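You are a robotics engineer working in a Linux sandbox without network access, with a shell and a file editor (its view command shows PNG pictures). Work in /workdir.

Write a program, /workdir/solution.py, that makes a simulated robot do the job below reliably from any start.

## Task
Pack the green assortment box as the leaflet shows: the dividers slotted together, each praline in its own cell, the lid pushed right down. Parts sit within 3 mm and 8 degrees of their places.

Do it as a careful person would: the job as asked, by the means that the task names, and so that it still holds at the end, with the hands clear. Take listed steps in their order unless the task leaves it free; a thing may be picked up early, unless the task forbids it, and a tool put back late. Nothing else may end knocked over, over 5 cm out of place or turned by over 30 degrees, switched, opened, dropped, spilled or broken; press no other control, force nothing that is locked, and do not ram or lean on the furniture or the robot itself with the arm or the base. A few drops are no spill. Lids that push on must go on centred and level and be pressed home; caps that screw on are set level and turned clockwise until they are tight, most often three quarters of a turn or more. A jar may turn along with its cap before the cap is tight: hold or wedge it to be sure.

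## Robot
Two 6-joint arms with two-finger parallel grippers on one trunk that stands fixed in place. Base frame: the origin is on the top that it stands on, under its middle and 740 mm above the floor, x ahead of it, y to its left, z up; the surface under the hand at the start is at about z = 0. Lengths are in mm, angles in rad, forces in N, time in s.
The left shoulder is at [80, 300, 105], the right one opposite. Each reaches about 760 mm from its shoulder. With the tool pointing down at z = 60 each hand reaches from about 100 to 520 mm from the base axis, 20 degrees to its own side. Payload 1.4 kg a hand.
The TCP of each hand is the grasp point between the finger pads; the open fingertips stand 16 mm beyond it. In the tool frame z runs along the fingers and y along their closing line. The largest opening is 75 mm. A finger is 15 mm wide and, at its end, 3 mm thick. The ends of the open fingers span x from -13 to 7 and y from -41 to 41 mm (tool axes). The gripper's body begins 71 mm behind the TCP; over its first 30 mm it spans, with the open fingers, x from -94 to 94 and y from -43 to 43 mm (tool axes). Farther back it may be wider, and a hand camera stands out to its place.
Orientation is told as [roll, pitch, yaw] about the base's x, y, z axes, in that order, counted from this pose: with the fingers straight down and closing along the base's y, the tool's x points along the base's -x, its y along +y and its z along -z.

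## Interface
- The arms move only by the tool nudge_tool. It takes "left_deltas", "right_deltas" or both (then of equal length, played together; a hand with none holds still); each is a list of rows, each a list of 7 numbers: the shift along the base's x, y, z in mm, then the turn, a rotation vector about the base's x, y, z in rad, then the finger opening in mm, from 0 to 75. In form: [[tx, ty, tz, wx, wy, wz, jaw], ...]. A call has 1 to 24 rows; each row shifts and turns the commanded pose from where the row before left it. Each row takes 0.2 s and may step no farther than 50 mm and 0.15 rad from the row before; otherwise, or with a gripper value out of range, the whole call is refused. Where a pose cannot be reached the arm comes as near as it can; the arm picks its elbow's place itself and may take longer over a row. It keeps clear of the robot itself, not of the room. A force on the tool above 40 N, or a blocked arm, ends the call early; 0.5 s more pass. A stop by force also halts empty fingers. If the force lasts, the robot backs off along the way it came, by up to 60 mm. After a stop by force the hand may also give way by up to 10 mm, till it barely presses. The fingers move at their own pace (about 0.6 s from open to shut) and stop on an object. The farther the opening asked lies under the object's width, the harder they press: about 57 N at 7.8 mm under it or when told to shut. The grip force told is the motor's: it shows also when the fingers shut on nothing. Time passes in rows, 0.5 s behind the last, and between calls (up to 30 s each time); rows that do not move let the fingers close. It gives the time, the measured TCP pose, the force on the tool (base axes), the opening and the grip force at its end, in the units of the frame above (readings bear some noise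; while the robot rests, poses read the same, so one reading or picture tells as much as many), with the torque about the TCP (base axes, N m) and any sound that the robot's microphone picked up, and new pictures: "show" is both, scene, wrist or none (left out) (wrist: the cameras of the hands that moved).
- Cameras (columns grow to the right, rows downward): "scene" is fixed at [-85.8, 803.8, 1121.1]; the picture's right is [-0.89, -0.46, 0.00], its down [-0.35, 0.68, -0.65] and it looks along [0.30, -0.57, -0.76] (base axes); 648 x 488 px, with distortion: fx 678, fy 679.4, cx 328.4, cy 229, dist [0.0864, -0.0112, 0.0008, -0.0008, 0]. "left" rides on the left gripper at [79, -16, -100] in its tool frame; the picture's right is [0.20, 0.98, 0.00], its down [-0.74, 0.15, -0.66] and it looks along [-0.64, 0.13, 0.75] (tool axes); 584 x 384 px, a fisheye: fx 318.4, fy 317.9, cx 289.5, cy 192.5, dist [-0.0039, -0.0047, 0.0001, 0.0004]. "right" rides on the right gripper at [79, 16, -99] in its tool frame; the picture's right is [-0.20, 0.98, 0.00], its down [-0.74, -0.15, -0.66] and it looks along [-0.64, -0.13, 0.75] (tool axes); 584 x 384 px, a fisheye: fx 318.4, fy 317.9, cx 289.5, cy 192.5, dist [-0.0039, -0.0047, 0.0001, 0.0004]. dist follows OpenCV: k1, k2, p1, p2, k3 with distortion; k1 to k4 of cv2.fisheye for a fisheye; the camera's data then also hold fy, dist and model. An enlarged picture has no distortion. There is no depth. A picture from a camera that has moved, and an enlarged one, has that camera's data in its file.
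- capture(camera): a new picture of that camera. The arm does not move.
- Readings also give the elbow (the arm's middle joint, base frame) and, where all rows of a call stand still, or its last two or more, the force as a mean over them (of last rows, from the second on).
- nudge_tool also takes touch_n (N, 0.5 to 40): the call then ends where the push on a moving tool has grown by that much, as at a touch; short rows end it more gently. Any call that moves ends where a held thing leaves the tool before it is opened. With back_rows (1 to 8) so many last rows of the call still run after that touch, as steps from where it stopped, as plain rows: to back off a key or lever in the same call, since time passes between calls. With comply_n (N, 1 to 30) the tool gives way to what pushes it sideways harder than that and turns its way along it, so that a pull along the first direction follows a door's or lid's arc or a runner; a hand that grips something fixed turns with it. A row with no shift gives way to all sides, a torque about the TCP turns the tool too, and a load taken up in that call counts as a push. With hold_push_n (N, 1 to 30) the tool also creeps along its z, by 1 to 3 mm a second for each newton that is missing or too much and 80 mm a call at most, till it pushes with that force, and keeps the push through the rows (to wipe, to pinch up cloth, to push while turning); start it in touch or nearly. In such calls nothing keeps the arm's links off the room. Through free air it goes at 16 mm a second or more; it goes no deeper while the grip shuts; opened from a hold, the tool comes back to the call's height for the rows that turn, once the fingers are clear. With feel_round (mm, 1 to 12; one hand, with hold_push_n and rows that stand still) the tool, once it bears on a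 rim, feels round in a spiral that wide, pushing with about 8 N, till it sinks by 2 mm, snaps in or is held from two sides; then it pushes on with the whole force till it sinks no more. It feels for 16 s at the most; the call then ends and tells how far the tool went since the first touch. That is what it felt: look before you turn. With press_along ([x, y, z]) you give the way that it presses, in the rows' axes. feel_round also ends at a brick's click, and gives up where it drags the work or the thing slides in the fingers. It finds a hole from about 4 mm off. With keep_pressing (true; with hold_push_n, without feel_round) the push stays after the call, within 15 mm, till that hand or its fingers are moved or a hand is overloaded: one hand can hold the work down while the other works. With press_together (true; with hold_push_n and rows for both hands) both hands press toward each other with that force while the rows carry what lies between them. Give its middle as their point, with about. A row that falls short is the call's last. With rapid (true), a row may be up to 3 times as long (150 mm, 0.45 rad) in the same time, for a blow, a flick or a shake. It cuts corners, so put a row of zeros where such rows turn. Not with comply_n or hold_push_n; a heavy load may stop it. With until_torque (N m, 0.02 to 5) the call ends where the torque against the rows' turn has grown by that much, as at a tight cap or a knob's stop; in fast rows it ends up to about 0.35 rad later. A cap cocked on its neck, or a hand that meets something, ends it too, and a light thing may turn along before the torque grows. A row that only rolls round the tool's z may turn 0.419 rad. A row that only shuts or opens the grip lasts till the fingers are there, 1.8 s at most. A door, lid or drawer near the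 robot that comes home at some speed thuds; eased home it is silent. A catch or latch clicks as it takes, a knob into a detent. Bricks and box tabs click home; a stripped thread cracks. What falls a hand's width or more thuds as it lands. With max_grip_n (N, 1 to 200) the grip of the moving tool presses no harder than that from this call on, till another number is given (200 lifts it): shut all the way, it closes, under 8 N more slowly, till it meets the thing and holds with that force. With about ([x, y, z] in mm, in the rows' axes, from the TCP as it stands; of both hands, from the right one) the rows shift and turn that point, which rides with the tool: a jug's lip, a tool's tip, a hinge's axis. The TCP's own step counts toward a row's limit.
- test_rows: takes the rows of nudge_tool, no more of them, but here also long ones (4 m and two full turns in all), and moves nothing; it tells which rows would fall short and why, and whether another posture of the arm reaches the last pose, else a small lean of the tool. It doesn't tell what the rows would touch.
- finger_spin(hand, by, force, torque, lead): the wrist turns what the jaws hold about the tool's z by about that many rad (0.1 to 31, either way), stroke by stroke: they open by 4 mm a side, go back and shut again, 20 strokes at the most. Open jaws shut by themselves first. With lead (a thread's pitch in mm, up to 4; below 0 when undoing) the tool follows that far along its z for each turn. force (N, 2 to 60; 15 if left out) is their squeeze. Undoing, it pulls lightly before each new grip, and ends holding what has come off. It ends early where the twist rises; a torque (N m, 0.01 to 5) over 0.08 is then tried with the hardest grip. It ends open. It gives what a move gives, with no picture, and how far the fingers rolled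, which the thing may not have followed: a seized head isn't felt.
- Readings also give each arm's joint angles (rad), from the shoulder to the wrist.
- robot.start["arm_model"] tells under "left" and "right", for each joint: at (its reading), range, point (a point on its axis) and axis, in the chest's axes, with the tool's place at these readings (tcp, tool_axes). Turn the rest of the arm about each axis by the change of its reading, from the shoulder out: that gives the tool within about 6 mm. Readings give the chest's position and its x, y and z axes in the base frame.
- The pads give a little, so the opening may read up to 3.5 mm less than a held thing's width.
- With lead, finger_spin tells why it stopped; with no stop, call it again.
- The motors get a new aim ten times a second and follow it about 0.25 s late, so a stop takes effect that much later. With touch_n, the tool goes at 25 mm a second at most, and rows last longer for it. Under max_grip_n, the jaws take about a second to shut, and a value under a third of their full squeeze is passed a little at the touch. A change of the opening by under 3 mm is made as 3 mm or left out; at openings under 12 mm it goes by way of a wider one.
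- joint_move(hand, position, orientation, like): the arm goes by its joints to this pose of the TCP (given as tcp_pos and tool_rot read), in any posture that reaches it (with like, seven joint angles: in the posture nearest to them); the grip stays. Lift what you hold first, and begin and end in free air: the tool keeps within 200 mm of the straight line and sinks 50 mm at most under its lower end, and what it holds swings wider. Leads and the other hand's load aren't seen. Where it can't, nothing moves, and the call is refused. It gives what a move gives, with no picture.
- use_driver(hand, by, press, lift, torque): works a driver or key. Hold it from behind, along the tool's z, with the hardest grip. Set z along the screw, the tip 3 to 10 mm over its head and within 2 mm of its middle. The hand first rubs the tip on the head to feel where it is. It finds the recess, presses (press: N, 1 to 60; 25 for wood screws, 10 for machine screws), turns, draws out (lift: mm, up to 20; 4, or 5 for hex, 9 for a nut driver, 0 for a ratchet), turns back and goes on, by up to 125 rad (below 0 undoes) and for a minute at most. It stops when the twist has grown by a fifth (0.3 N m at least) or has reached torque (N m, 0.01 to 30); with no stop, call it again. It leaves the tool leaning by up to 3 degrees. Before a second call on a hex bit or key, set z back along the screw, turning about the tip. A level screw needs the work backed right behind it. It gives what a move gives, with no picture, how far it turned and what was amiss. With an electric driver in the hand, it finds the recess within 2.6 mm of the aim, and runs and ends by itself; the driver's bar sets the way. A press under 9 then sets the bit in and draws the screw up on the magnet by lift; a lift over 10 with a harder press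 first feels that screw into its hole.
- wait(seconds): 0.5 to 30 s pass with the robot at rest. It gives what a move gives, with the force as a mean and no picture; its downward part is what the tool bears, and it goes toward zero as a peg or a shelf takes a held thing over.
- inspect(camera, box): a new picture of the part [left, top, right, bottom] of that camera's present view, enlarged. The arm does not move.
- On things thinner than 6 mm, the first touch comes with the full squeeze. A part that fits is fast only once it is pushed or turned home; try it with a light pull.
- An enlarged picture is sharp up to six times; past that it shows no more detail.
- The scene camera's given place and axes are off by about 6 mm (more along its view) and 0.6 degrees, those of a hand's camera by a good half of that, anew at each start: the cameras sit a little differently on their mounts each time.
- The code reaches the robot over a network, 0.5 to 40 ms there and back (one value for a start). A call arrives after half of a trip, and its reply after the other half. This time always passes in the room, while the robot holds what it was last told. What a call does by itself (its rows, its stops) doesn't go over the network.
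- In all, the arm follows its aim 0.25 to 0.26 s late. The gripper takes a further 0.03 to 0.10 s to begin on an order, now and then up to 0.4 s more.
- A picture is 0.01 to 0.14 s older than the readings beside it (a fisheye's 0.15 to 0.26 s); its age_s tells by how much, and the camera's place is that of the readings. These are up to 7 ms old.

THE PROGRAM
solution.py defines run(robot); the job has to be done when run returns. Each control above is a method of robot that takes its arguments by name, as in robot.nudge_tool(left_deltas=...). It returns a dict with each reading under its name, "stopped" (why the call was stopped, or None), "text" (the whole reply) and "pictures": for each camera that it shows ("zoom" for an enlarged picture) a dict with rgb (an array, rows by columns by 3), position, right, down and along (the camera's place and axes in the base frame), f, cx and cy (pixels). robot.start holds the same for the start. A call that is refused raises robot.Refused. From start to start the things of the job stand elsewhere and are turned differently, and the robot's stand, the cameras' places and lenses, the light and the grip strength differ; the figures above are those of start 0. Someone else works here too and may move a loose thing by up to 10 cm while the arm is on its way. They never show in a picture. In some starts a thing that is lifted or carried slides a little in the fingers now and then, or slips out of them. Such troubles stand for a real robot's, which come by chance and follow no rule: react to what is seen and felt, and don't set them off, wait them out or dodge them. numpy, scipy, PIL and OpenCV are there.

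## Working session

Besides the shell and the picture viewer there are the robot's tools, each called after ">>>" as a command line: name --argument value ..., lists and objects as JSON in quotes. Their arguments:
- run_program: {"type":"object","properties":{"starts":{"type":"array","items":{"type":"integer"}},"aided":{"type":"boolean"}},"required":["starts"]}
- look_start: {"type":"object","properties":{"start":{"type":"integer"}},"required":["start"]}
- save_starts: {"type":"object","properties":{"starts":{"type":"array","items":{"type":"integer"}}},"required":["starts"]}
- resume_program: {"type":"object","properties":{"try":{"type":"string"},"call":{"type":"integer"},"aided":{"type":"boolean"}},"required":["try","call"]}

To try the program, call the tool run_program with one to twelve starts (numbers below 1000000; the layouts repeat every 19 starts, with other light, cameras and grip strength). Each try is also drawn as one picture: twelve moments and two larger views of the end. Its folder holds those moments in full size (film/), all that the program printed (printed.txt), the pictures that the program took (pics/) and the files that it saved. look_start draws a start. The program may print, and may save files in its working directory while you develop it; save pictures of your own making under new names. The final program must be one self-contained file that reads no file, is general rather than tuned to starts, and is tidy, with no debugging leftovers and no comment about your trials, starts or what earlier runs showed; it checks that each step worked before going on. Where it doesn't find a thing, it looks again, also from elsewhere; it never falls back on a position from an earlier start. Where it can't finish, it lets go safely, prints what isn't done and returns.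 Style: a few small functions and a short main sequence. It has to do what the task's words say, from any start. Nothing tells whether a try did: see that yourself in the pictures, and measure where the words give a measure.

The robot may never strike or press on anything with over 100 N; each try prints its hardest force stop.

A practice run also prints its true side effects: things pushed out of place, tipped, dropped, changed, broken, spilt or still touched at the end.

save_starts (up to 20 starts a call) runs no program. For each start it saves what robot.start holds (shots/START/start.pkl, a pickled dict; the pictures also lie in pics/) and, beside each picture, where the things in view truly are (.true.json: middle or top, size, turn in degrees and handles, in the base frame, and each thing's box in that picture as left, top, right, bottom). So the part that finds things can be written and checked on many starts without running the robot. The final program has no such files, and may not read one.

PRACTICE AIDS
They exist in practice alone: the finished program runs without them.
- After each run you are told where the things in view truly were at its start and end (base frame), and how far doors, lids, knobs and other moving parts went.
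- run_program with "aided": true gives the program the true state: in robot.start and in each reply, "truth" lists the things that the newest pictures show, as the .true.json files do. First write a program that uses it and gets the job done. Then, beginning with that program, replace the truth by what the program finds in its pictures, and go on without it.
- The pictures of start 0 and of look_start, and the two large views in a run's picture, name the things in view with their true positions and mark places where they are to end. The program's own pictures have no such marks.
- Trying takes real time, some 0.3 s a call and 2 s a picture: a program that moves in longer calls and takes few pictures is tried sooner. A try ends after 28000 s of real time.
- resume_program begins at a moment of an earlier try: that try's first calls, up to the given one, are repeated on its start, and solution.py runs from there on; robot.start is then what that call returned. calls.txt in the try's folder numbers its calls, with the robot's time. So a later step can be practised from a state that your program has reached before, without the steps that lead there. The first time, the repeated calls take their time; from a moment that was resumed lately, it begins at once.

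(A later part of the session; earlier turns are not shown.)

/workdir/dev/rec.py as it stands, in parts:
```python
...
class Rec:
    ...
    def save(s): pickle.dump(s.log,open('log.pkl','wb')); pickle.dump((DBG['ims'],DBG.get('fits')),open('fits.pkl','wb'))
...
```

```bash
cd /workdir; ls runs/052_start134 runs/052_start134/film; cat > dev/chk052.py <<'EOF'
import numpy as np
# box, long, short, short, dark, white, rasp, pist, orange, violet, lid  (x,y,z,yaw) as told by the tool
D={
134:"268 2 11 126;268 2 13 126;257 17 13 36;280 -14 13 36;276 -39 16 126;253 -9 16 -53;230 22 16 126;305 -16 16 -54;284 14 16 -55;261 45 16 -53;268 2 29 -54",
135:"204 -39 11 -69;204 -39 13 -69;196 -21 13 21;211 -56 13 21;200 -81 16 111;187 -45 16 -73;173 -9 16 111;235 -68 16 112;222 -33 16 111;208 3 16 -69;203 -38 29 -69",
136:"278 -2 11 -70;278 -2 13 -70;284 -20 13 20;271 17 13 20;274 -44 16 111;261 -10 16 -69;247 27 16 111;310 -31 16 -70;297 5 16 -70;283 41 16 -70;278 -1 29 -70",
137:"206 -29 11 -7;206 -29 13 -7;225 -31 13 -97;187 -27 13 -97;171 -5 16 -6;209 -10 16 173;246 -14 16 -8;165 -42 16 -7;203 -48 16 173;242 -52 16 174;207 -28 29 -7",
138:"211 50 11 -51;211 50 13 129;223 35 13 39;199 66 13 39;220 8 16 129;196 38 16 -51;173 69 16 127;249 33 16 -51;226 62 16 -51;201 92 16 -50;210 50 29 -51",
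139:"207 40 11 151;207 40 13 151;223 32 13 61;190 49 13 61;231 6 16 152;199 24 16 -30;165 43 16 149;250 38 16 -30;217 57 16 -29;184 76 16 -28;207 39 29 151",
140:"215 53 11 57;215 52 13 57;205 36 13 148;225 68 13 147;177 31 16 -122;199 62 16 -123;220 95 16 58;210 10 16 -124;231 43 16 -124;252 74 16 -124;214 53 29 57",
141:"206 -33 11 -147;206 -33 13 -147;190 -44 13 -57;222 -23 13 -57;164 -38 16 33;194 -17 16 -147;228 4 16 31;185 -69 16 -147;216 -49 16 -147;248 -29 16 -148;206 -33 29 -147",
142:"216 -52 11 120;216 -52 13 -60;226 -68 13 -150;206 -35 13 -150;220 -94 16 121;199 -62 16 -60;180 -29 16 121;252 -76 16 120;233 -42 16 120;214 -9 16 -59;216 -52 29 -60",
143:"269 17 11 130;269 17 13 131;281 3 13 40;256 32 13 40;279 -24 16 131;255 5 16 -50;231 34 16 128;308 1 16 -50;284 28 16 -50;259 59 16 -49;268 17 29 130",
144:"240 -4 11 -72;240 -4 13 -72;245 -22 13 18;234 14 13 18;234 -46 16 108;222 -10 16 -75;209 26 16 109;269 -35 16 -74;257 2 16 -71;247 39 16 -72;240 -4 29 -72",
145:"206 6 11 -46;206 6 13 134;219 -8 13 44;193 20 13 44;219 -35 16 134;193 -7 16 -46;166 21 16 132;245 -7 16 -46;221 20 16 -46;194 47 16 -45;206 7 29 134",
}
P=38.2
for s,t in D.items():
    A=np.array([[float(v) for v in r.split()] for r in t.split(';')])
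    best=None
    for flip in (0,180):
        a=np.radians(A[0,3]+flip); R=np.array([[np.cos(a),np.sin(a)],[-np.sin(a),np.cos(a)]])
        L=(A[1:,:2]-A[0,:2])@R.T
        sg=np.sign(L[1,0])
        G=np.array([[0,0],[sg*P/2,0],[-sg*P/2,0],[-P,P/2],[0,P/2],[P,P/2],[-P,-P/2],[0,-P/2],[P,-P/2],[0,0]])
        e=np.linalg.norm(L-G,axis=1)
        y=(A[1:,3]-A[0,3]-[0,90,90,0,0,0,0,0,0,0]+90)%180-90
        if best is None or e.max()<best[0].max(): best=e,y,flip
    e,y,f=best
    print(s,'flip',f,'max mm %.1f'%e.max(),'max deg %.0f'%abs(y).max(),'z',sorted(set(A[1:,2])), 'dark/rasp/pist yaw mod360', ((A[[4,6,7,8,9],3]-A[0,3]-f+180)%360-180).round())
EOF
python3 dev/chk052.py
```

```text
runs/052_start134:
calls.txt
film
film.png
pics
printed.txt
solution.py

runs/052_start134/film:
00_0s.png
01_40s.png
02_78s.png
03_101s.png
04_144s.png
05_205s.png
06_287s.png
07_396s.png
08_543s.png
09_635s.png
10_744s.png
11_834s.png
134 flip 0 max mm 1.9 max deg 1 z [np.float64(13.0), np.float64(16.0), np.float64(29.0)] dark/rasp/pist yaw mod360 [   0.    0. -180.  179. -179.]
135 flip 180 max mm 1.4 max deg 4 z [np.float64(13.0), np.float64(16.0), np.float64(29.0)] dark/rasp/pist yaw mod360 [   0.    0.    1.    0. -180.]
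136 flip 180 max mm 1.7 max deg 1 z [np.float64(13.0), np.float64(16.0), np.float64(29.0)] dark/rasp/pist yaw mod360 [   1.    1. -180. -180. -180.]
137 flip 0 max mm 1.5 max deg 1 z [np.float64(13.0), np.float64(16.0), np.float64(29.0)] dark/rasp/pist yaw mod360 [   1.   -1.    0. -180. -179.]
138 flip 180 max mm 1.6 max deg 2 z [np.float64(13.0), np.float64(16.0), np.float64(29.0)] dark/rasp/pist yaw mod360 [   0.   -2. -180. -180. -179.]
139 flip 0 max mm 1.4 max deg 2 z [np.float64(13.0), np.float64(16.0), np.float64(29.0)] dark/rasp/pist yaw mod360 [   1.   -2.  179. -180. -179.]
140 flip 0 max mm 1.4 max deg 1 z [np.float64(13.0), np.float64(16.0), np.float64(29.0)] dark/rasp/pist yaw mod360 [-179.    1.  179.  179.  179.]
141 flip 180 max mm 1.6 max deg 2 z [np.float64(13.0), np.float64(16.0), np.float64(29.0)] dark/rasp/pist yaw mod360 [   0.   -2. -180. -180.  179.]
142 flip 0 max mm 1.6 max deg 1 z [np.float64(13.0), np.float64(16.0), np.float64(29.0)] dark/rasp/pist yaw mod360 [   1.    1.    0.    0. -179.]
143 flip 0 max mm 1.3 max deg 2 z [np.float64(13.0), np.float64(16.0), np.float64(29.0)] dark/rasp/pist yaw mod360 [   1.   -2. -180. -180. -179.]
144 flip 180 max mm 1.2 max deg 3 z [np.float64(13.0), np.float64(16.0), np.float64(29.0)] dark/rasp/pist yaw mod360 [   0.    1.  178. -179. -180.]
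145 flip 180 max mm 1.8 max deg 2 z [np.float64(13.0), np.float64(16.0), np.float64(29.0)] dark/rasp/pist yaw mod360 [   0.   -2. -180. -180. -179.]
```

View /workdir/runs/052_start134/film.png

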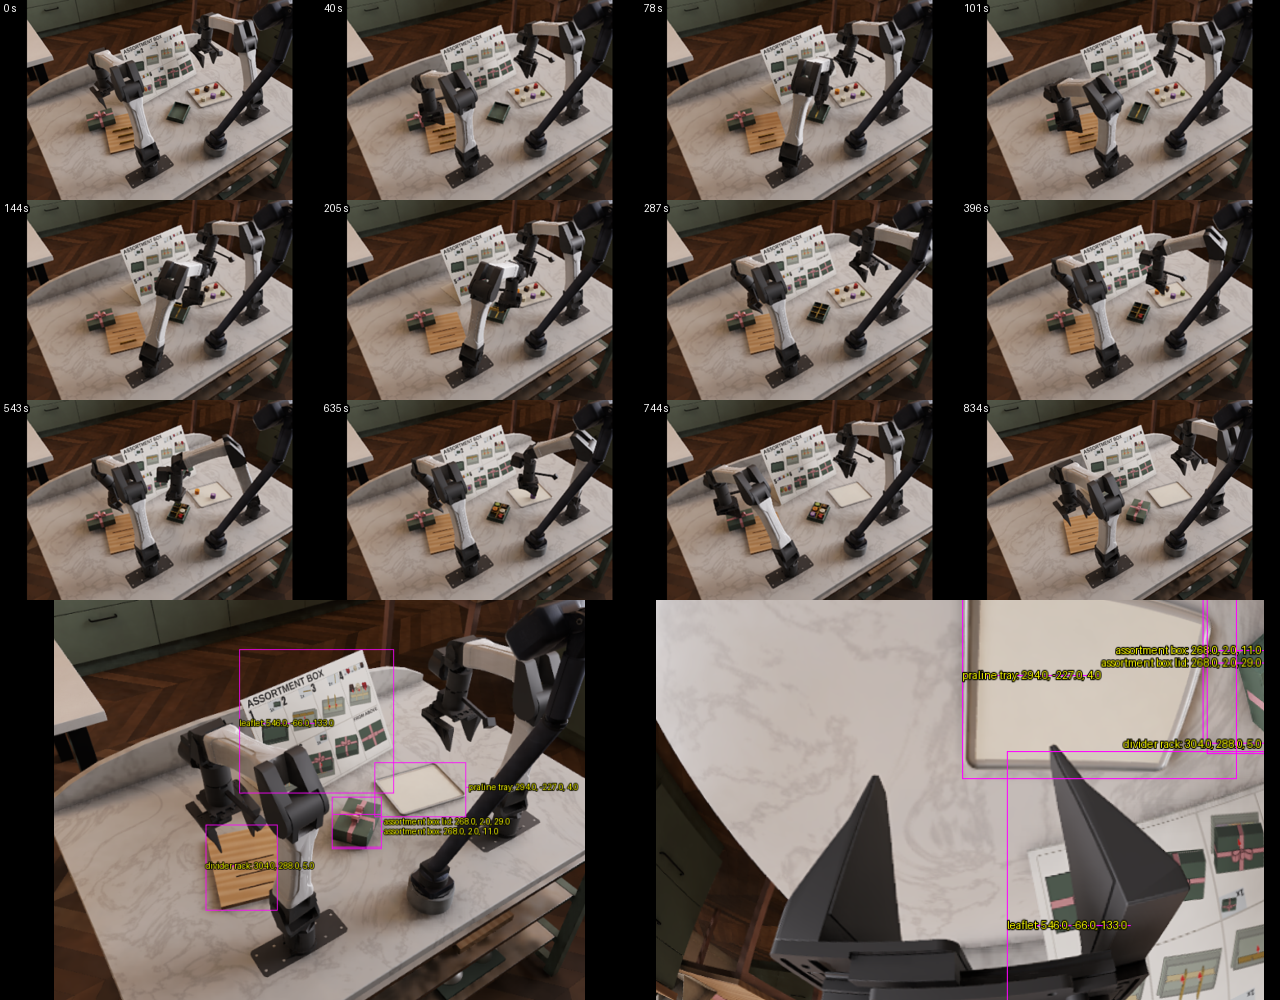

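```bash
cd /workdir; head -c 1200 runs/052_start134/calls.txt; echo; echo ...; grep -n -i -E "thud|leave|left the|slip|stop|sound" runs/052_start134/calls.txt | cut -c1-250 | head; echo; grep -n -i -E "thud|leave|left the|slip|stop|sound" runs/052_start144/calls.txt | cut -c1-250 | head; ls runs/052_start134/pics | wc -l; ls runs/052_start134/pics | tail -40 | tr '\n' ' '; cat runs/052_start134/printed.txt
```

```text
1 0.8 s joint_move
2 0.8 s inspect
3 1.7 s joint_move
4 1.7 s inspect
5 4.2 s nudge_tool
6 6.5 s nudge_tool
7 10.3 s nudge_tool
8 10.3 s capture
9 12.3 s nudge_tool
10 12.4 s inspect
11 17.2 s nudge_tool
12 21.2 s nudge_tool
13 21.2 s capture
14 23.1 s nudge_tool
15 23.1 s inspect
16 27.9 s nudge_tool
17 30.4 s nudge_tool
18 30.5 s inspect
19 32.6 s nudge_tool
20 32.6 s capture
21 34.9 s nudge_tool
22 34.9 s inspect
23 39.2 s nudge_tool
24 39.9 s joint_move
25 40.0 s inspect
26 41.6 s nudge_tool
27 43.0 s nudge_tool
28 43.9 s nudge_tool
29 44.9 s nudge_tool
30 45.9 s nudge_tool
31 45.9 s inspect
32 47.0 s nudge_tool
33 48.0 s nudge_tool
34 48.9 s nudge_tool
35 49.8 s nudge_tool
36 50.8 s nudge_tool
37 51.5 s nudge_tool
38 53.1 s nudge_tool
39 54.7 s nudge_tool
40 56.2 s nudge_tool
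41 61.6 s nudge_tool
42 63.3 s nudge_tool
43 64.1 s joint_move
44 64.1 s inspect
45 64.3 s inspect
46 66.3 s nudge_tool
47 67.2 s nudge_tool
48 68.1 s nudge_tool
49 69.1 s nudge_tool
50 69.1 s inspect
51 69.3 s inspect
52 70.6 s nudge_tool
53 71.5 s nudge_tool
54 71.6 s inspect
55 71.8 s inspect
56 73.0 s nudge_tool
57 73.9 s nudge_tool
58 74.8 s nudge_tool
59 74.9 s inspect
60 75.0 s inspect
61 76.3 s nu
...

366
660_right.json 660_right.png 662_zoom.json 662_zoom.png 665_zoom.json 665_zoom.png 667_left.json 667_left.png 669_left.json 669_left.png 671_zoom.json 671_zoom.png 674_zoom.json 674_zoom.png 680_zoom.json 680_zoom.png 701_left.json 701_left.png 703_zoom.json 703_zoom.png 706_zoom.json 706_zoom.png 711_zoom.json 711_zoom.png 731_zoom.json 731_zoom.png 732_zoom.json 732_zoom.png 742_zoom.json 742_zoom.png 743_zoom.json 743_zoom.png 748_zoom.json 748_zoom.png 749_zoom.json 749_zoom.png 763_zoom.json 763_zoom.png 764_zoom.json 764_zoom.png Trying the lid again, since the fingers hold nothing.
Done: the box is packed and closed.
```

```bash
cd /workdir; cat src/c_shapes.py; tail -22 src/e_job.py | head -0; cat src/f_main.py | tail -22
```

```text
# ---------------------------------------------------------------- the parts

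LID_TOP = 31.9


def ring(half_x, half_y, z):
    return np.array([[half_x, half_y, z], [-half_x, half_y, z], [-half_x, -half_y, z], [half_x, -half_y, z]])


def sides(corners):
    return [(corners[k - 1], corners[k]) for k in range(len(corners))]


def box_shape():
    rings = [ring(63.5, 44.46, 0), ring(63.5, 44.46, 4.15), ring(59.15, 40.15, 4.15), ring(59.15, 40.15, 20.15),
             ring(58.15, 39.15, 21.15), ring(56.73, 37.63, 21.15), ring(56.13, 37.03, 20.55), ring(56.13, 37.03, 4.2)]
    walls = [np.vstack([r[[k - 1, k]] for r in rings[2:]]) for k in range(4)]
    uprights = [edge for k in (0, 2, 6) for edge in zip(rings[k], rings[k + 1])]
    return Shape([np.vstack(rings[:2])] + walls, sum(map(sides, rings), uprights))


FINGER = [(16, -5.3, 6.7, -0.05, 2.85), (-10.4, -27.4, 6.7, 0.65, 7.6), (-30, -45.6, 7.1, 2.1, 15.4),
          (-47.5, -61.5, 7, 3.1, 23), (-75, -72, 10, 3, 33)]


def finger_shape(gap):
    """Both fingers and the gripper's body in the tool frame, with the edges of the fingers' ends."""
    solids, edges = [np.vstack([ring(22, 48, -68), ring(22, 48, -100)]) - [3, 0, 0]], []
    for way in (1, -1):
        rings = [np.array([(x, way * (gap / 2 + y), z) for x, y in ((x0, y0), (x1, y0), (x1, y1), (x0, y1))])
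                 for z, x0, x1, y0, y1 in FINGER]
        solids += [np.vstack(pair) for pair in zip(rings, rings[1:])]
        edges += sides(rings[0]) + [*zip(rings[0], rings[1]), *zip(rings[1], rings[2])]
    return Shape(solids, edges, density=4)


def lid_shape():
    foot, top = ring(63, 43.85, 0), ring(63, 43.85, LID_TOP)
    bow = [(a * x, y, LID_TOP + z) for x, z in ((23, 0), (29, 5), (29, 14), (21, 19)) for a in (1, -1) for y in (9, -9)]
    ribbon = [((a * x0, b * y0, z0), (a * x1, b * y1, LID_TOP)) for a in (1, -1) for b in (1, -1)
              for x0, y0, z0, x1, y1 in ((63, 6.13, 0, 63, 6.13), (30, 6.13, LID_TOP, 63, 6.13),
                                         (6.13, 43.85, 0, 6.13, 43.85), (6.13, 10, LID_TOP, 6.13, 43.85))]
    return Shape([np.vstack([foot, top]), np.array(bow)], sides(foot) + sides(top) + [*zip(foot, top)] + ribbon)


def divider_shape(long):
    """The long divider has two notches above, the short one has one below."""
    def mirror(points):
        return [(-x, z) for x, z in points[::-1]]

    def faces(points):
        return [np.array([(x, y, z) for x, z in points]) for y in (-1.1, 1.1)]

    if long:
        half = [(55.5, 0), (55.5, 17), (21.85, 17), (20.42, 15), (20.42, 8.45), (17.78, 8.45), (17.78, 15), (16.35, 17)]
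        end = [half[0], (55.5, 8.45)]
        pieces = [half[1:5] + end[1:], half[5:] + mirror(half[5:]), end + mirror(end)]
    else:
        half = [(1.3, 8.6), (1.3, 0), (36.5, 0), (36.5, 17)]
        pieces = [half + [(1.3, 17)], [(36.5, 17), (36.5, 8.6), (-36.5, 8.6), (-36.5, 17)]]
    front, back = faces(half + mirror(half))
    solids = [np.vstack(faces(piece)) for piece in pieces + [mirror(pieces[0])]]
    return Shape(solids, sides(front) + sides(back) + [*zip(front, back)], tint=np.array([-0.7, 1.7, -1]))


def praline_outline(kind):
    def circle(count):
        return np.exp(2j * np.pi * np.arange(count) / count)

    def rounded(corners, radius, count):
        bend = np.exp(1j * np.pi / len(corners) * np.linspace(-1, 1, count))
        return (corners[:, None] * (1 + radius / abs(corners[0]) * bend)).ravel()

    turn = np.angle(circle(24))
    points = {
        "dark": rounded((8.95 + 8.95j) * circle(4), 3.05, 4),
        "white": circle(32) * (12.75 + 0.7 * (circle(32) ** 8).real),
        "raspberry": 13 * np.sin(turn) ** 3 + 0.8125j * (np.cos(np.outer(turn, range(5))) @ [2.5, 13, -5, -2, -1]),
        "pistachio": rounded(11.95 * circle(6), 1.75, 2),
        "orange": 13 * circle(24),
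        "violet": 14.5 * np.cos(turn) + 11.5j * np.sin(turn),
    }[kind]
    return np.c_[points.real, points.imag]


def praline_shape(kind):
    foot, top = (np.insert(praline_outline(kind), 2, z, axis=1) for z in (0, 23.75))
    bars = [] if kind == "raspberry" else BARS
    lines = [np.linspace(*edge, 8) for bar in bars for edge in sides(bar)[::2]]
    marks = [piece for line in lines for piece in zip(line, line[1:])]
    marks += [edge for bar in bars for edge in sides(bar)[1::2]]
    return Shape([np.vstack([foot, top])], sides(foot) + sides(top) + marks, [*zip(foot, top)], 1.5)


TABLE, WOOD, TRAY, SHADE = (195, 190, 185), (190, 150, 95), (180, 175, 165), (40, 48, 38)
GREEN, PINK, GOLD, BROWN, CREAM = (75, 95, 75), (205, 150, 160), (185, 160, 55), (55, 38, 30), (205, 205, 190)
PRALINES = {    # colours of the body and of the bars on it, and the width between the fingers
    "dark": (BROWN, GOLD, 24), "white": ((235, 235, 220), (150, 140, 130), 26.9),
    "raspberry": ((165, 45, 50), None, 23.8), "pistachio": ((130, 160, 75), CREAM, 25.7),
    "orange": ((190, 120, 30), BROWN, 26), "violet": ((115, 80, 155), CREAM, 23)}
BARS = [np.array([(x + 0.73 * side + 2.05 * end, 7.1 * end, 24.3)
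                  for side, end in ((-1, -1), (1, -1), (1, 1), (-1, 1))]) for x in (-4.5, 0, 4.5)]
FLOOR, PITCH, CRUISE = 4.2, 38.2, 112

# How far a pose may be from its guess: three shifts in mm, three turns in rad.
LOOSE = (7, 7, 7, .06, .06, .08)
SLOTTED = (6, 6, 5, .08, .028, .03)
CLOSE = (3, 3, 3, .025, .025, .03)
PINCHED = (4, 3, 4, .025, .09, .03)
SAGGING = (.6, .6, 3, .02, .03, .02)
ASKEW = (5, 5, 5, .06, .06, .16)
UPRIGHT = (5, 5, 1.5, .012, .012, .16)
STANDING = (5, 5, 1.5, .005, .005, .08)
MOUNTED = (5, 5, 5, .005, .005, .005)


@dataclass(eq=False)
class Part:
    """A thing of the job. Its frame is at the middle of its underside."""
    name: str
    shape: Shape
    base: float             # height at which it stands before it is packed
    top: float              # height of the face that the sketch shows
    patches: list           # the sketch: outlines with their colours,
    ground: tuple           # on this colour,
    grain: float            # at so many mm a pixel
    yaw_step: float         # degrees between the turns at which the sketch is tried
    edge_weight: float
    enough: float           # share of its edges that a picture has to show
    symmetric: bool = True
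    place: np.ndarray = None    # its pose in the box
    tips: float = 0         # height of the fingertips when they grip it
    grips: tuple = ((0, 0, 0), (0, 0, np.pi))   # where the fingers may take it, and how turned
    width: float = 0        # between the fingers
    squeeze: float = 0      # N
    stages: tuple = ()      # heights over its place at which it is looked at, with the misfit allowed there
    astray: float = 2.8     # the misfit at which it has missed its place
    clear: float = 0        # height over the box's floor that the fingertips keep
    cruise: float = CRUISE  # height at which the hand carries it
    resting: tuple = ASKEW  # how it may lie in the box
    contents: list = field(default_factory=list)
    seen: dict = field(default_factory=dict)        # last pose by each arm's own readings,
    spotted: dict = field(default_factory=dict)     # and the one that the last search gave

    def sketch(self):
        """A picture of it from above, with what it holds."""
        half = (abs(self.patches[0][0][:, :2]).max(0) / self.grain).astype(int) + 5
        image = np.full((*(8 * half[::-1] + 4), 3), self.ground, np.uint8)
        patches = self.patches + [(ring(56, 37, 0), SHADE)] * bool(self.contents)
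        for part in self.contents:
            outline, colour = part.patches[0]
            patches.append((outline[:, :2] @ part.place[:2, :2].T + part.place[:2, 3], colour))
        for outline, colour in patches:
            cv2.fillPoly(image, [np.int32((outline[:, :2] / self.grain + half + 0.5) * 4)], colour)
        return cv2.GaussianBlur(cv2.resize(image, None, fx=0.25, fy=0.25, interpolation=cv2.INTER_AREA), (0, 0), 0.7)

    def off_colour(self, view, T):
        """For a praline: by how much the top of the one at T is nearer to another kind's colour than to its own."""
        def hue(colour, light):
            log = np.log((colour + 0.03) / (light + 0.03))
            return unit(np.r_[log - 0.75 * log.mean(), 0.33])

        if "praline" not in self.name:
            return 0
        top = sample(view.soft, view.pixels(apply(T, np.vstack([ring(r, 0.7 * r, 24) for r in (3, 6.5, 7.5, 8.5)]))))
        seen = hue(np.median(top, axis=0), np.percentile(view.soft, 70, axis=(0, 1)))
        likeness = {kind: seen @ hue(*np.divide([PRALINES[kind][0], TRAY], 255)) for kind in PRALINES}
        return max(likeness.values()) - likeness[self.name.split()[0]]


def make_box():
    return Part("box", box_shape(), 0, 14, [(ring(63, 45, 0), GREEN)], TABLE, 2.5, 8, 0.2, 0.42,
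                tips=11, width=3, squeeze=12)


def make_lid():
    patches = [(ring(63, 44, 0), GREEN), (ring(63, 6, 0), PINK), (ring(6, 44, 0), PINK), (ring(29, 9, 0), PINK)]
    return Part("lid", lid_shape(), 10, LID_TOP, patches, (160, 140, 115), 2, 6, 1.0, 0.5,
                place=flat(z=FLOOR), tips=LID_TOP + 2.5, width=16, squeeze=25, stages=((19.5, 0.8), (14, 2.8)))


def make_divider(long, place):
    return Part("long divider" if long else "short divider", divider_shape(long), 5, 13,
                [(ring(55.5 if long else 36.5, 2.5, 0), GOLD)], WOOD, 1.5, 4, 0, 0.5,
                place=place, tips=8.5, grips=((18 * (not long), 0, 0), (-18 * (not long), 0, np.pi)),
                width=2.2, squeeze=20, stages=((19.5, 0.8), (14, 2.8), (6, 2.8), (1, 2.8)))


def make_praline(kind, place):
    body, bars, width = PRALINES[kind]
    patches = [(praline_outline(kind), body)] + [(bar, bars) for bar in BARS if bars]
    return Part(kind + " praline", praline_shape(kind), 4, 24, patches, TRAY, 0.9, 10, 0.35, 0.6,
                symmetric=bars is not None, place=place, tips=13, width=width, squeeze=8,
                stages=((20, 3), (0.5, 1.2)), astray=9, clear=19.2, cruise=80, resting=UPRIGHT)


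def run(robot):
    left, right, box = Arm(robot, "left"), Arm(robot, "right"), make_box()
    todo, last_hands = steps(left, right), None
    try:
        left.calibrate()
        right.calibrate()
        while todo:
            hands, part = todo[0]
            note("STEP", part.name)
            pack(hands, box, part, ready=hands == last_hands)
            todo, last_hands = todo[1:], hands
        print("Done: the box is packed and closed.")
    except (Trouble, robot.Refused) as trouble:
        missing = dict.fromkeys(part.name for _, part in todo if part is todo[0][1] or part not in box.contents)
        print(f"Stopped, since {trouble}. Not done: {', '.join(missing)}.")
    for arm in (left, right):
        with suppress(Setback, Trouble, robot.Refused):
            if arm.load:
                put_back(arm)
            park(arm)
```

```bash
cd /workdir; cat > dev/sheet.py <<'EOF'
import sys,glob,os
from PIL import Image,ImageDraw
W=int(sys.argv[1]); rows=[]
for spec in sys.argv[2:]:
    run,ids=spec.split(':')
    ims=[]
    for i in ids.split(','):
        f=glob.glob(f'runs/{run}/pics/{int(i):03d}_*.png')[0]
        im=Image.open(f).convert('RGB'); im.thumbnail((W,int(W*.75)))
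        c=Image.new('RGB',(W,int(W*.75))); c.paste(im,(0,0)); ImageDraw.Draw(c).text((3,3),run[-3:]+' '+os.path.basename(f),fill=(255,255,0)); ims.append(c)
    rows.append(ims)
S=Image.new('RGB',(W*max(map(len,rows)),int(W*.75)*len(rows)))
for r,ims in enumerate(rows):
    for k,im in enumerate(ims): S.paste(im,(k*W,r*int(W*.75)))
S.save('tmp/a.png')
EOF
for s in 134 144 135 137 139 141; do echo -n "$s: "; ls runs/052_start$s/pics | grep -E "_(left|right).png" | sed 's/.png//; s/_left/L/; s/_right/R/' | tr '\n' ' '; echo; done; ls runs/052_start144/pics/*.png | tail -24 | xargs -n1 basename | tr '\n' ' '; echo; sed -n '612,650p' runs/052_start134/calls.txt | tr '\n' ';'
```

```text
134: 000L 000R 009L 016R 024L 097L 170L 250R 256L 264R 345R 411R 469R 528R 581R 654L 660R 667L 669L 701L 
144: 000L 000R 009L 016R 025L 105L 183L 264R 269L 277R 335R 385R 440R 502R 554R 625L 631R 638L 672L 
135: 000L 000R 009L 016R 054L 060R 069L 144L 238L 329R 334L 342R 412R 475R 541R 614R 668R 679R 753L 758R 765L 768L 770L 772L 774L 
137: 000L 000R 009L 016R 049L 055R 064L 147L 267L 354R 360L 367R 420R 495R 550R 566R 641R 693R 766L 771R 778L 
139: 000L 000R 009L 016R 059L 066R 074L 092L 173L 249L 322R 328L 335R 416R 486R 540R 619R 622R 670R 753L 759R 766L 
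141: 000L 000R 009L 016R 047L 053R 062L 141L 222L 298R 303L 311R 366R 385R 440R 498R 564R 621R 691L 696R 703L 
620_zoom.png 625_left.png 627_zoom.png 631_right.png 633_zoom.png 636_zoom.png 638_left.png 640_zoom.png 643_zoom.png 647_zoom.png 672_left.png 674_zoom.png 677_zoom.png 682_zoom.png 697_zoom.png 698_zoom.png 709_zoom.png 710_zoom.png 714_zoom.png 715_zoom.png 722_zoom.png 723_zoom.png 738_zoom.png 739_zoom.png 
612 720.6 s nudge_tool;613 723.2 s nudge_tool;614 723.2 s inspect;615 725.4 s nudge_tool;616 725.4 s capture;617 727.3 s nudge_tool;618 727.4 s capture;619 730.1 s nudge_tool;620 730.1 s inspect;621 733.8 s nudge_tool;622 734.5 s joint_move;623 734.5 s inspect;624 736.2 s nudge_tool;625 737.1 s nudge_tool;626 738.1 s nudge_tool;627 739.0 s nudge_tool;628 740.4 s nudge_tool;629 740.4 s inspect;630 741.6 s nudge_tool;631 742.5 s nudge_tool;632 743.4 s nudge_tool;633 744.4 s nudge_tool;634 745.3 s nudge_tool;635 746.2 s nudge_tool;636 747.2 s nudge_tool;637 748.1 s nudge_tool;638 748.9 s nudge_tool;639 750.0 s nudge_tool;640 751.5 s nudge_tool;641 753.1 s nudge_tool;642 754.5 s nudge_tool;643 755.3 s joint_move;644 756.0 s nudge_tool;645 756.9 s nudge_tool;646 758.3 s nudge_tool;647 759.6 s nudge_tool;648 762.8 s nudge_tool;649 762.8 s capture;650 764.9 s nudge_tool;
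```

```bash
cd /workdir; ls runs/052_start134/pics/*.png | tail -12 | xargs -n1 basename | tr '\n' ' '; python3 dev/sheet.py 320 052_start134:674,680,701,706,764 052_start144:643,647,672,677,739; grep -n -E "^(59[0-9]|6[0-3][0-9]) " runs/052_start144/calls.txt | cut -d: -f2 | sed 's/nudge_tool/n/' | tr '\n' ';'
```

```text
701_left.png 703_zoom.png 706_zoom.png 711_zoom.png 731_zoom.png 732_zoom.png 742_zoom.png 743_zoom.png 748_zoom.png 749_zoom.png 763_zoom.png 764_zoom.png 590 662.3 s n;591 663.1 s joint_move;592 663.1 s inspect;593 664.8 s n;594 666.1 s n;595 667.0 s n;596 667.1 s inspect;597 668.1 s n;598 669.1 s n;599 670.0 s n;600 671.0 s n;601 671.9 s n;602 672.9 s n;603 673.8 s n;604 674.7 s n;605 675.7 s n;606 676.6 s n;607 677.6 s n;608 678.5 s n;609 679.2 s n;610 680.6 s n;611 682.1 s n;612 683.7 s n;613 686.0 s n;614 686.7 s joint_move;615 687.5 s n;616 688.4 s n;617 689.8 s n;618 691.1 s n;619 693.6 s n;620 693.7 s capture;621 696.0 s n;622 696.0 s inspect;623 699.2 s n;624 699.9 s joint_move;625 699.9 s inspect;626 701.6 s n;627 703.0 s n;628 703.9 s n;629 704.8 s n;630 704.9 s inspect;631 705.9 s n;632 706.9 s n;633 707.8 s n;634 708.8 s n;635 709.7 s n;636 710.6 s n;637 711.6 s n;638 712.3 s n;639 713.6 s n;
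```

View /workdir/tmp/a.png

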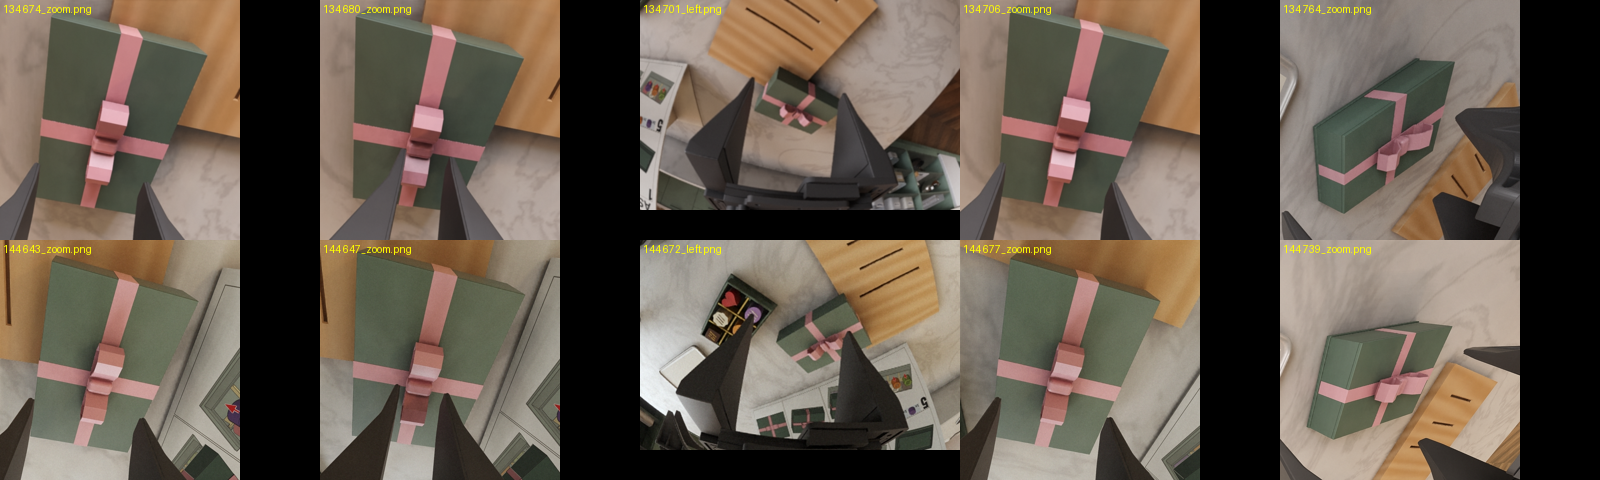

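```bash
cd /workdir; f(){ ls runs/052_start$1/pics/*.png | xargs -n1 basename | cut -d_ -f1 | awk -v a=$2 -v b=$3 '$1+0>=a && $1+0<=b {printf "%s%d", (n++?",":""), $1}'; }; for x in "135 668 686" "137 550 572" "139 74 98" "141 366 391"; do echo $x: $(f $x); done; python3 dev/sheet.py 240 052_start135:$(f 135 668 686) 052_start137:$(f 137 550 572) 052_start139:$(f 139 74 98) 052_start141:$(f 141 366 391)
```

```text
135 668 686: 668,670,673,679,681,684
137 550 572: 550,552,555,560,566,568,571
139 74 98: 74,77,80,85,92,95,98
141 366 391: 366,368,372,379,385,387,390
```

View /workdir/tmp/a.png

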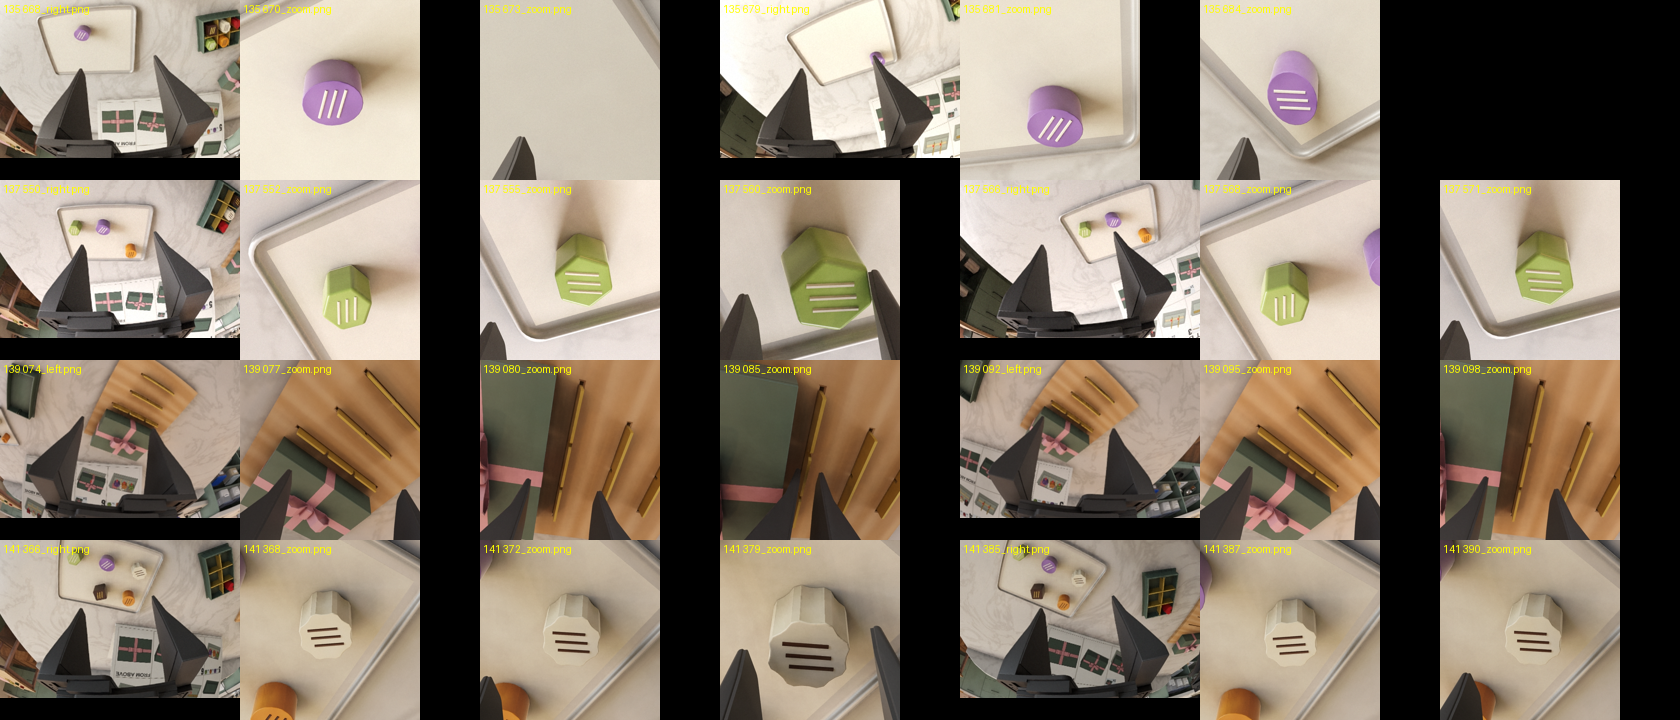

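```bash
cd /workdir; for r in 040 041 042 043 044 045 048 052; do echo "== $r: $(ls -d runs/${r}_* 2>/dev/null | wc -l) runs"; grep -H "Trying" runs/${r}_*/printed.txt 2>/dev/null | sed 's/runs\///; s/\/printed.txt//; s/Trying the //; s/again, since//' | sort | uniq -c | cut -c1-130; done; cat dev/rec.py | head -70
```

```text
== 040: 6 runs
== 041: 12 runs
== 042: 12 runs
== 043: 12 runs
== 044: 8 runs
== 045: 12 runs
== 048: 12 runs
     10 048_start130:short divider  the short divider no longer lies as it did.
      2 048_start133:short divider  the short divider no longer lies as it did.
== 052: 12 runs
      1 052_start134:lid  the fingers hold nothing.
      1 052_start135:violet praline  the violet praline no longer lies as it did.
      1 052_start137:pistachio praline  the pistachio praline no longer lies as it did.
      1 052_start139:long divider  the long divider no longer lies as it did.
      1 052_start141:white praline  the white praline no longer lies as it did.
      1 052_start144:lid  the fingers hold nothing.
import pickle, time, traceback, sys, io
np.set_printoptions(precision=2,suppress=True,linewidth=170)
DBG={'n':0,'ims':[],'r':None}
def d6(x): return np.r_[x[:3],np.degrees(x[3:])].round(1)
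def note(kind,*a):
    r=DBG['r']; tag=f'[{len(r.log)-1}]'
    if kind=='look': a[1].idx=DBG['n']; a[1].side=a[0].side; DBG['n']+=1
    elif kind=='parts': DBG.setdefault('parts',{})[round((a[0]+a[1])/2,6)]=a
    elif kind=='fit':
        shape,guess,T,views,q,att=a
        print(tag,'fit',len(shape.points),[getattr(v,'idx',-1) for v in views],'q %.2f'%q,'(%.2f %.2f)'%DBG.get('parts',{}).get(round(q,6),(0,0)),'tries',att+1,'d',d6(six_of(inv(guess)@T)),'at',T[:3,3].round())
        for v in views:
            k,_,o=contour(shape,T,v); DBG['ims'].append((getattr(v,'idx',-1),q,v.pixels(apply(T,shape.points[k])).astype(np.float32),o))
        DBG.setdefault('fits',[]).append((len(shape.points),guess,T,q,[(getattr(v,'idx',-1),v.pose,[(len(s.points),t,m) for s,t,m in v.screens]) for v in views]))
    elif kind=='stopped': print(tag,'STOPPED',a[0].reply['stopped'],[l[:150] for l in a[0].reply['text'].split('\n') if 'reach' in l],a[0].tool[:3,3],'gap',a[0].gap)
    elif kind=='gripped': A=a[0]; print(tag,'gripped',a[1].name,'gap',A.gap,'F',A.reply[A.side+'_grasp_force'],'held err',d6(six_of(a[2]@A.held)))
    elif kind=='inbox':
        A,P,T=a; print(tag,'in box' if A.load else 'FINAL '+P.name,None if T is None else d6(six_of(inv(P.place@(HALF_TURN if (inv(P.place)@T)[0,0]<0 else np.eye(4)))@T)),'held',d6(six_of(A.held@DOWN@(HALF_TURN if (A.held@DOWN)[0,0]<0 else np.eye(4)))),'F',A.reply[A.side+'_contact_force'],'gap',A.gap)
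    elif kind=='colour': print(tag,'colour',a[0],[(k,float(v)) for k,v in sorted(a[1].items(),key=lambda x:x[1])[:2]])
    elif kind=='final': print(tag,'FINAL',a[0].name,None if a[1] is None else d6(six_of(inv(a[2])@a[1])))
    else: print(tag,kind,*[round(x,2) if isinstance(x,float) else x for x in a])
class Rec:
    def __init__(s,robot):
        s.r=robot; s.log=[('start',{},robot.start)]; s.start=robot.start; s.Refused=robot.Refused; DBG['r']=s
    def __getattr__(s,n):
        f=getattr(s.r,n)
        def g(**k):
            o=f(**k); s.log.append((n,k,o))
            for l in o['text'].split('\n'):
                if any(w in l for w in ('sound','heard','thud','click','slid','left the','reach')): print(f'[{len(s.log)-1}] TEXT',l[:200])
            return o
        return g
    def save(s): pickle.dump(s.log,open('log.pkl','wb')); pickle.dump((DBG['ims'],DBG.get('fits')),open('fits.pkl','wb'))
_run=run
def run(robot):
    r=Rec(robot); out=sys.stdout; buf=sys.stdout=io.StringIO()
    try: _run(r)
    except Exception: print(traceback.format_exc()[-700:])
    r.save(); sys.stdout=out; open('full.txt','w').write(buf.getvalue()); print('\n'.join(l[:140] for l in buf.getvalue().split('\n') if 'RETRY dropped' not in l and any(w in l for w in ('RETRY','Trouble','Error','one:','WEDGED','Stopped')))[-600:])
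```

```bash
cd /workdir; cat src/c_fit.py; cat runs/052_start137/pics/560_zoom.json | tr -d ' \n' | cut -c1-700
```

```text
# ---------------------------------------------------------------- fitting shapes to pictures

class Shape:
    """Convex solids and samples along their edges; smooth edges show only on the outline."""

    def __init__(self, solids, edges=(), smooth=(), density=2.0, tint=None):
        self.tint = tint
        self.corners = np.vstack(solids)
        self.planes = [np.unique(ConvexHull(solid).equations.round(5), axis=0) for solid in solids]
        lines = np.array([*edges, *smooth], float).reshape(-1, 2, 3)
        lengths = norm(lines[:, 1] - lines[:, 0], axis=1)
        counts = np.maximum(1, density * lengths ** 0.5).astype(int)
        line = np.repeat(np.arange(len(lines)), counts)
        share = np.concatenate([(np.arange(n) + 0.5) / n for n in counts] + [[]])[:, None]
        first, last = lines[line].transpose(1, 0, 2)
        self.points, self.tangents = first + share * (last - first), unit(last - first)
        self.spans, self.sharp = np.minimum(lengths / counts, 4)[line], line < len(edges)

    def hides(self, eye, points, margin=-0.03):
        hidden = np.zeros(len(points), bool)
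        for planes in self.planes:
            near = planes[:, :3] @ eye + planes[:, 3] - margin
            far = points @ planes[:, :3].T + planes[:, 3] - margin
            share = near / (near - far + 1e-12)
            enter = np.where(near > 0, np.where(far < 0, share, 2), 0).max(1)
            leave = np.where((near <= 0) & (far > 0), share, 1).min(1)
            hidden |= enter < leave
        return hidden


def in_sight(view, points):
    pixels = view.pixels(points)
    free = (pixels > 3).all(1) & (pixels < view.size - 4).all(1)
    for shape, T, margin in view.screens:
        free &= ~shape.hides(apply(inv(T), view.eye), apply(inv(T), points), margin)
    return free


def contour(shape, T, view):
    """The edge samples in sight, a direction across each (outward on the outline), and which are outline."""
    eye = apply(inv(T), view.eye)
    seen = np.flatnonzero(in_sight(view, apply(T, shape.points)) & ~shape.hides(eye, shape.points))
    points = shape.points[seen]
    across = unit(np.cross(shape.tangents[seen], points - eye))
    ahead, behind = (shape.hides(eye, eye + 3 * (points + d * across - eye)) for d in (0.15, -0.15))
    shows = shape.sharp[seen] | (ahead != behind)
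    return seen[shows], np.where(ahead[:, None], -across, across)[shows], (ahead != behind)[shows]


def edge_clues(shape, T, view, reach):
    """For each edge sample: how it moves with the pose, and offsets (mm) and weights of picture edges near it."""
    seen, across, outline = contour(shape, T, view)
    if len(seen) < 3:
        return np.zeros((0, 6)), np.zeros((0, 4)), np.zeros((0, 4)), np.zeros((0, 1), bool)
    points = shape.points[seen]
    pixels = view.pixels(apply(T, points))
    shifts = np.stack([view.pixels(apply(T, points + 0.1 * d)) - pixels for d in np.eye(3)], -1) / 0.1
    runs = np.einsum("nij,nj->ni", shifts, shape.tangents[seen]) * shape.spans[seen, None]
    normals = unit(runs)[:, ::-1] * [1, -1]
    gradient = np.einsum("ni,nij->nj", normals, shifts)
    scale = (gradient * across).sum(1, keepdims=True)
    normals, gradient, scale = normals * np.sign(scale), gradient / scale, abs(scale)
    half = int(2 * reach * scale.max()) + 5
    steps = np.arange(-half, half + 1)
    profile = np.mean([sample(view.soft, (pixels + share * runs)[:, None] + normals[:, None] * steps[:, None])
                       for share in np.linspace(-0.4, 0.4, 5)], axis=0)
    slope = norm(np.gradient(profile, axis=1), axis=2)
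    before, here, after = slope[:, :-2], slope[:, 1:-1], slope[:, 2:]
    offsets = (steps[1:-1] + 0.5 * (before - after) / np.minimum(before - 2 * here + after, -1e-9)) / scale
    weights = (here >= before) * (here > after) * here ** 2 / (here ** 2 + (2 * np.percentile(slope, 30) + 0.008) ** 2)
    if shape.tint is not None:
        tint = np.pad(np.log(profile + 0.03) @ shape.tint, ((0, 0), (2, 2)), "edge")
        inside, outside = tint[:, :-6], tint[:, 6:]
        level = np.minimum(inside, outside) - np.percentile(tint.max(1), 70)
        weights = weights * np.clip(np.where(outline[:, None], inside - outside - 0.1, level + 0.5) / 0.25, 0.1, 1)
    best = np.argsort(-weights * np.exp(-0.5 * (offsets / (1.5 * reach)) ** 2), axis=1)[:, :4]
    offsets, weights = (np.take_along_axis(a, best, 1) for a in (offsets, weights))
    return np.hstack([gradient, np.cross(points, gradient)]), np.clip(offsets, -99, 99), weights, outline[:, None]


def edge_share(shape, T, views, within=0.3):
    """The share of the shape's edges that the pictures show within so many mm. The outline counts for half."""
    _, offsets, weights, outline = map(np.vstack, zip(*(edge_clues(shape, T, view, 0.6) for view in views)))
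    if len(offsets) < 8:
        return 0.0
    match = (weights * (abs(offsets) < within)).max(1)
    note("parts", match.mean(), match[outline[:, 0]].sum() / (outline.sum() + 1))
    return (match.mean() + match[outline[:, 0]].sum() / (outline.sum() + 1)) / 2


def fit(shape, guess, T, views, doubt):
    """Pose near the guess at which the shape's edges lie on the pictures' edges, and the share that does."""
    stiff = np.diag(np.power(doubt, -2.0))
    for reach in (5, 2, 1, 0.6):
        J, offsets, weights, _ = map(np.vstack, zip(*(edge_clues(shape, T, view, reach) for view in views)))
        if len(J) < 8:
            return T, 0.0
        prior = -six_of(inv(guess) @ T)
        spread = inv(J.T @ J / len(J) / reach ** 2 * 8 + stiff)
        x = RANDOM.multivariate_normal(np.zeros(6), spread, 48 if reach > 1.5 else 8)
        x[0] = 0
        for width in np.geomspace(0.35, 0.12, 8) * reach + 0.05:
            like = weights * np.exp(-0.5 * ((offsets - (x @ J.T)[..., None]) / width) ** 2)
            share = like / (like.sum(2, keepdims=True) + 0.3) * 0.2 / width ** 2
            x = np.linalg.solve((J.T * share.sum(2)[:, None]) @ J + stiff,
                                ((share * offsets).sum(2) @ J + stiff @ prior)[..., None])[..., 0]
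        score = 0.2 * np.log(like.sum(2) + 0.3).sum(1) - 0.5 * ((x - prior) ** 2 @ np.diag(stiff))
        T = T @ twist(x[score.argmax()])
    return T, edge_share(shape, T, views)


def sighted(shape, T, view, radius):
    """The pose, shifted across the line of sight to where the picture best shows the shape's outline."""
    seen, across, outline = contour(shape, T, view)
    if not radius or outline.sum() < 8:
        return T
    points, across = apply(T, shape.points[seen[outline]]), across[outline] @ T[:3, :3].T
    span = np.arange(-radius, radius, 1.5)
    plane = np.linalg.svd([T[:3, 3] - view.eye])[2][1:]
    shifts = np.stack(np.meshgrid(span, span), -1).reshape(-1, 2) @ plane
    inner, outer = (sample(view.soft, view.pixels(points + d * across + shifts[:, None])) for d in (-1.2, 1.2))
    contrast = norm(inner - outer, axis=2)
    return pose(shifts[(contrast / (contrast + 0.2)).mean(1).argmax()]) @ T


def best_fit(shape, guess, views, doubt, enough, radius=0):
    """Fits from scattered starts till two agree, the longer the poorer they are. None if there is no good pose."""
    def merit(result):
        off = six_of(inv(guess) @ result[0])
        return result[1] - norm(off[:3]) / 300 - 0.008 * norm(off[3:] / doubt[3:]) ** 2

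    guesses, found = (guess, sighted(shape, guess, views[0], radius)), []
    for attempt in range(18):
        scatter = RANDOM.uniform(-1, 1, 6) * doubt * min(attempt / 3, 1) * [1, 1, 1, .4, .4, .6]
        found.append(fit(shape, guesses[attempt % 2], guesses[attempt % 2] @ twist(scatter), views, doubt))
        T, quality = max(found, key=merit)
        agreeing = sum(norm(six_of(inv(T) @ other) * REACH_MM) < 1 for other, _ in found)
        if quality > 0.74 - 0.012 * attempt and agreeing > 1:
            break
    quality = edge_share(shape, T, views, max(0.3, 1.2 * min(view.pixel_size(T) for view in views)))
    note("fit", shape, guess, T, views, quality, attempt)
    return T if quality - norm(T[:3, 3] - guess[:3, 3]) / 300 > enough else None


def looks(image, part):
    """Colour and edge strength of a picture, in terms that change little with the light."""
    tint = part.shape.tint
    log = np.log(image + 0.05).astype(np.float32)
    colour = log @ np.float32(np.eye(3) - 0.27 if tint is None else tint[:, None])
    slope = sum((cv2.Sobel(log, -1, dx, 1 - dx) ** 2).sum(2) for dx in (0, 1))
    edges = cv2.GaussianBlur(slope / (slope + 2), (0, 0), 0.8)
    return np.dstack([colour, edges * part.edge_weight])


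def likely_places(part, view, around, radius):
    """Poses at which the picture, laid flat at the height of the part's top, looks most like the part's sketch."""
    step, middle = part.grain, flat(*around[:2], around[2] + part.top)
    span = np.arange(-radius, radius, step)
    grid = apply(middle, np.stack(np.meshgrid(span, span, [0]), -1)[:, :, 0])
    plan = sample(cv2.GaussianBlur(view.soft, (0, 0), 0.4 * step / view.pixel_size(middle)), view.pixels(grid))
    plan, sketch = looks(plan, part), looks(part.sketch() / 255, part)
    free = in_sight(view, grid[::4, ::4].reshape(-1, 3)).reshape(grid[::4, ::4].shape[:2])
    free = cv2.resize(np.uint8(free), plan.shape[:2]) > 0
    if not free.any():
        return []
    plan[~free] = np.median(plan[free], axis=0)
    plan += RANDOM.normal(0, 0.03, plan.shape).astype(np.float32)
    found, apart = [], max(20, 0.4 * step * len(sketch))
    for yaw in np.radians(np.arange(0, 180 if part.symmetric and not part.contents else 360, part.yaw_step)):
        turn = cv2.getRotationMatrix2D((radius / step, radius / step), np.degrees(yaw), 1)
        turned = cv2.warpAffine(plan, turn, plan.shape[:2], borderMode=cv2.BORDER_REPLICATE)
        score = cv2.matchTemplate(turned, sketch, cv2.TM_CCOEFF_NORMED)
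        for _ in range(3):
            _, best, _, at = cv2.minMaxLoc(score)
            cv2.circle(score, at, int(apart / step), -1, -1)
            shift = (at + np.array(sketch.shape[1::-1]) / 2 - 0.5) * step - radius
            found.append((best, middle @ flat(0, 0, -part.top, yaw) @ flat(*shift)))
    places = []
    for score, T in sorted(found, key=lambda item: -item[0]):
        if score > 0.25 and all(norm(T[:3, 3] - other[:3, 3]) > apart for _, other in places):
            places.append((score - part.off_colour(view, T), T))
    return [T for score, T in sorted(places, key=lambda item: -item[0])[:3] if score > 0.2]
{"position":[306.0,-277.9,144.5],"right":[0.9421,-0.3313,-0.0521],"down":[-0.224,-0.7373,0.6373],"along":[-0.2495,-0.5887,-0.7689],"f":1422.3,"cx":301.4,"cy":567.9,"age_s":0.232}
```

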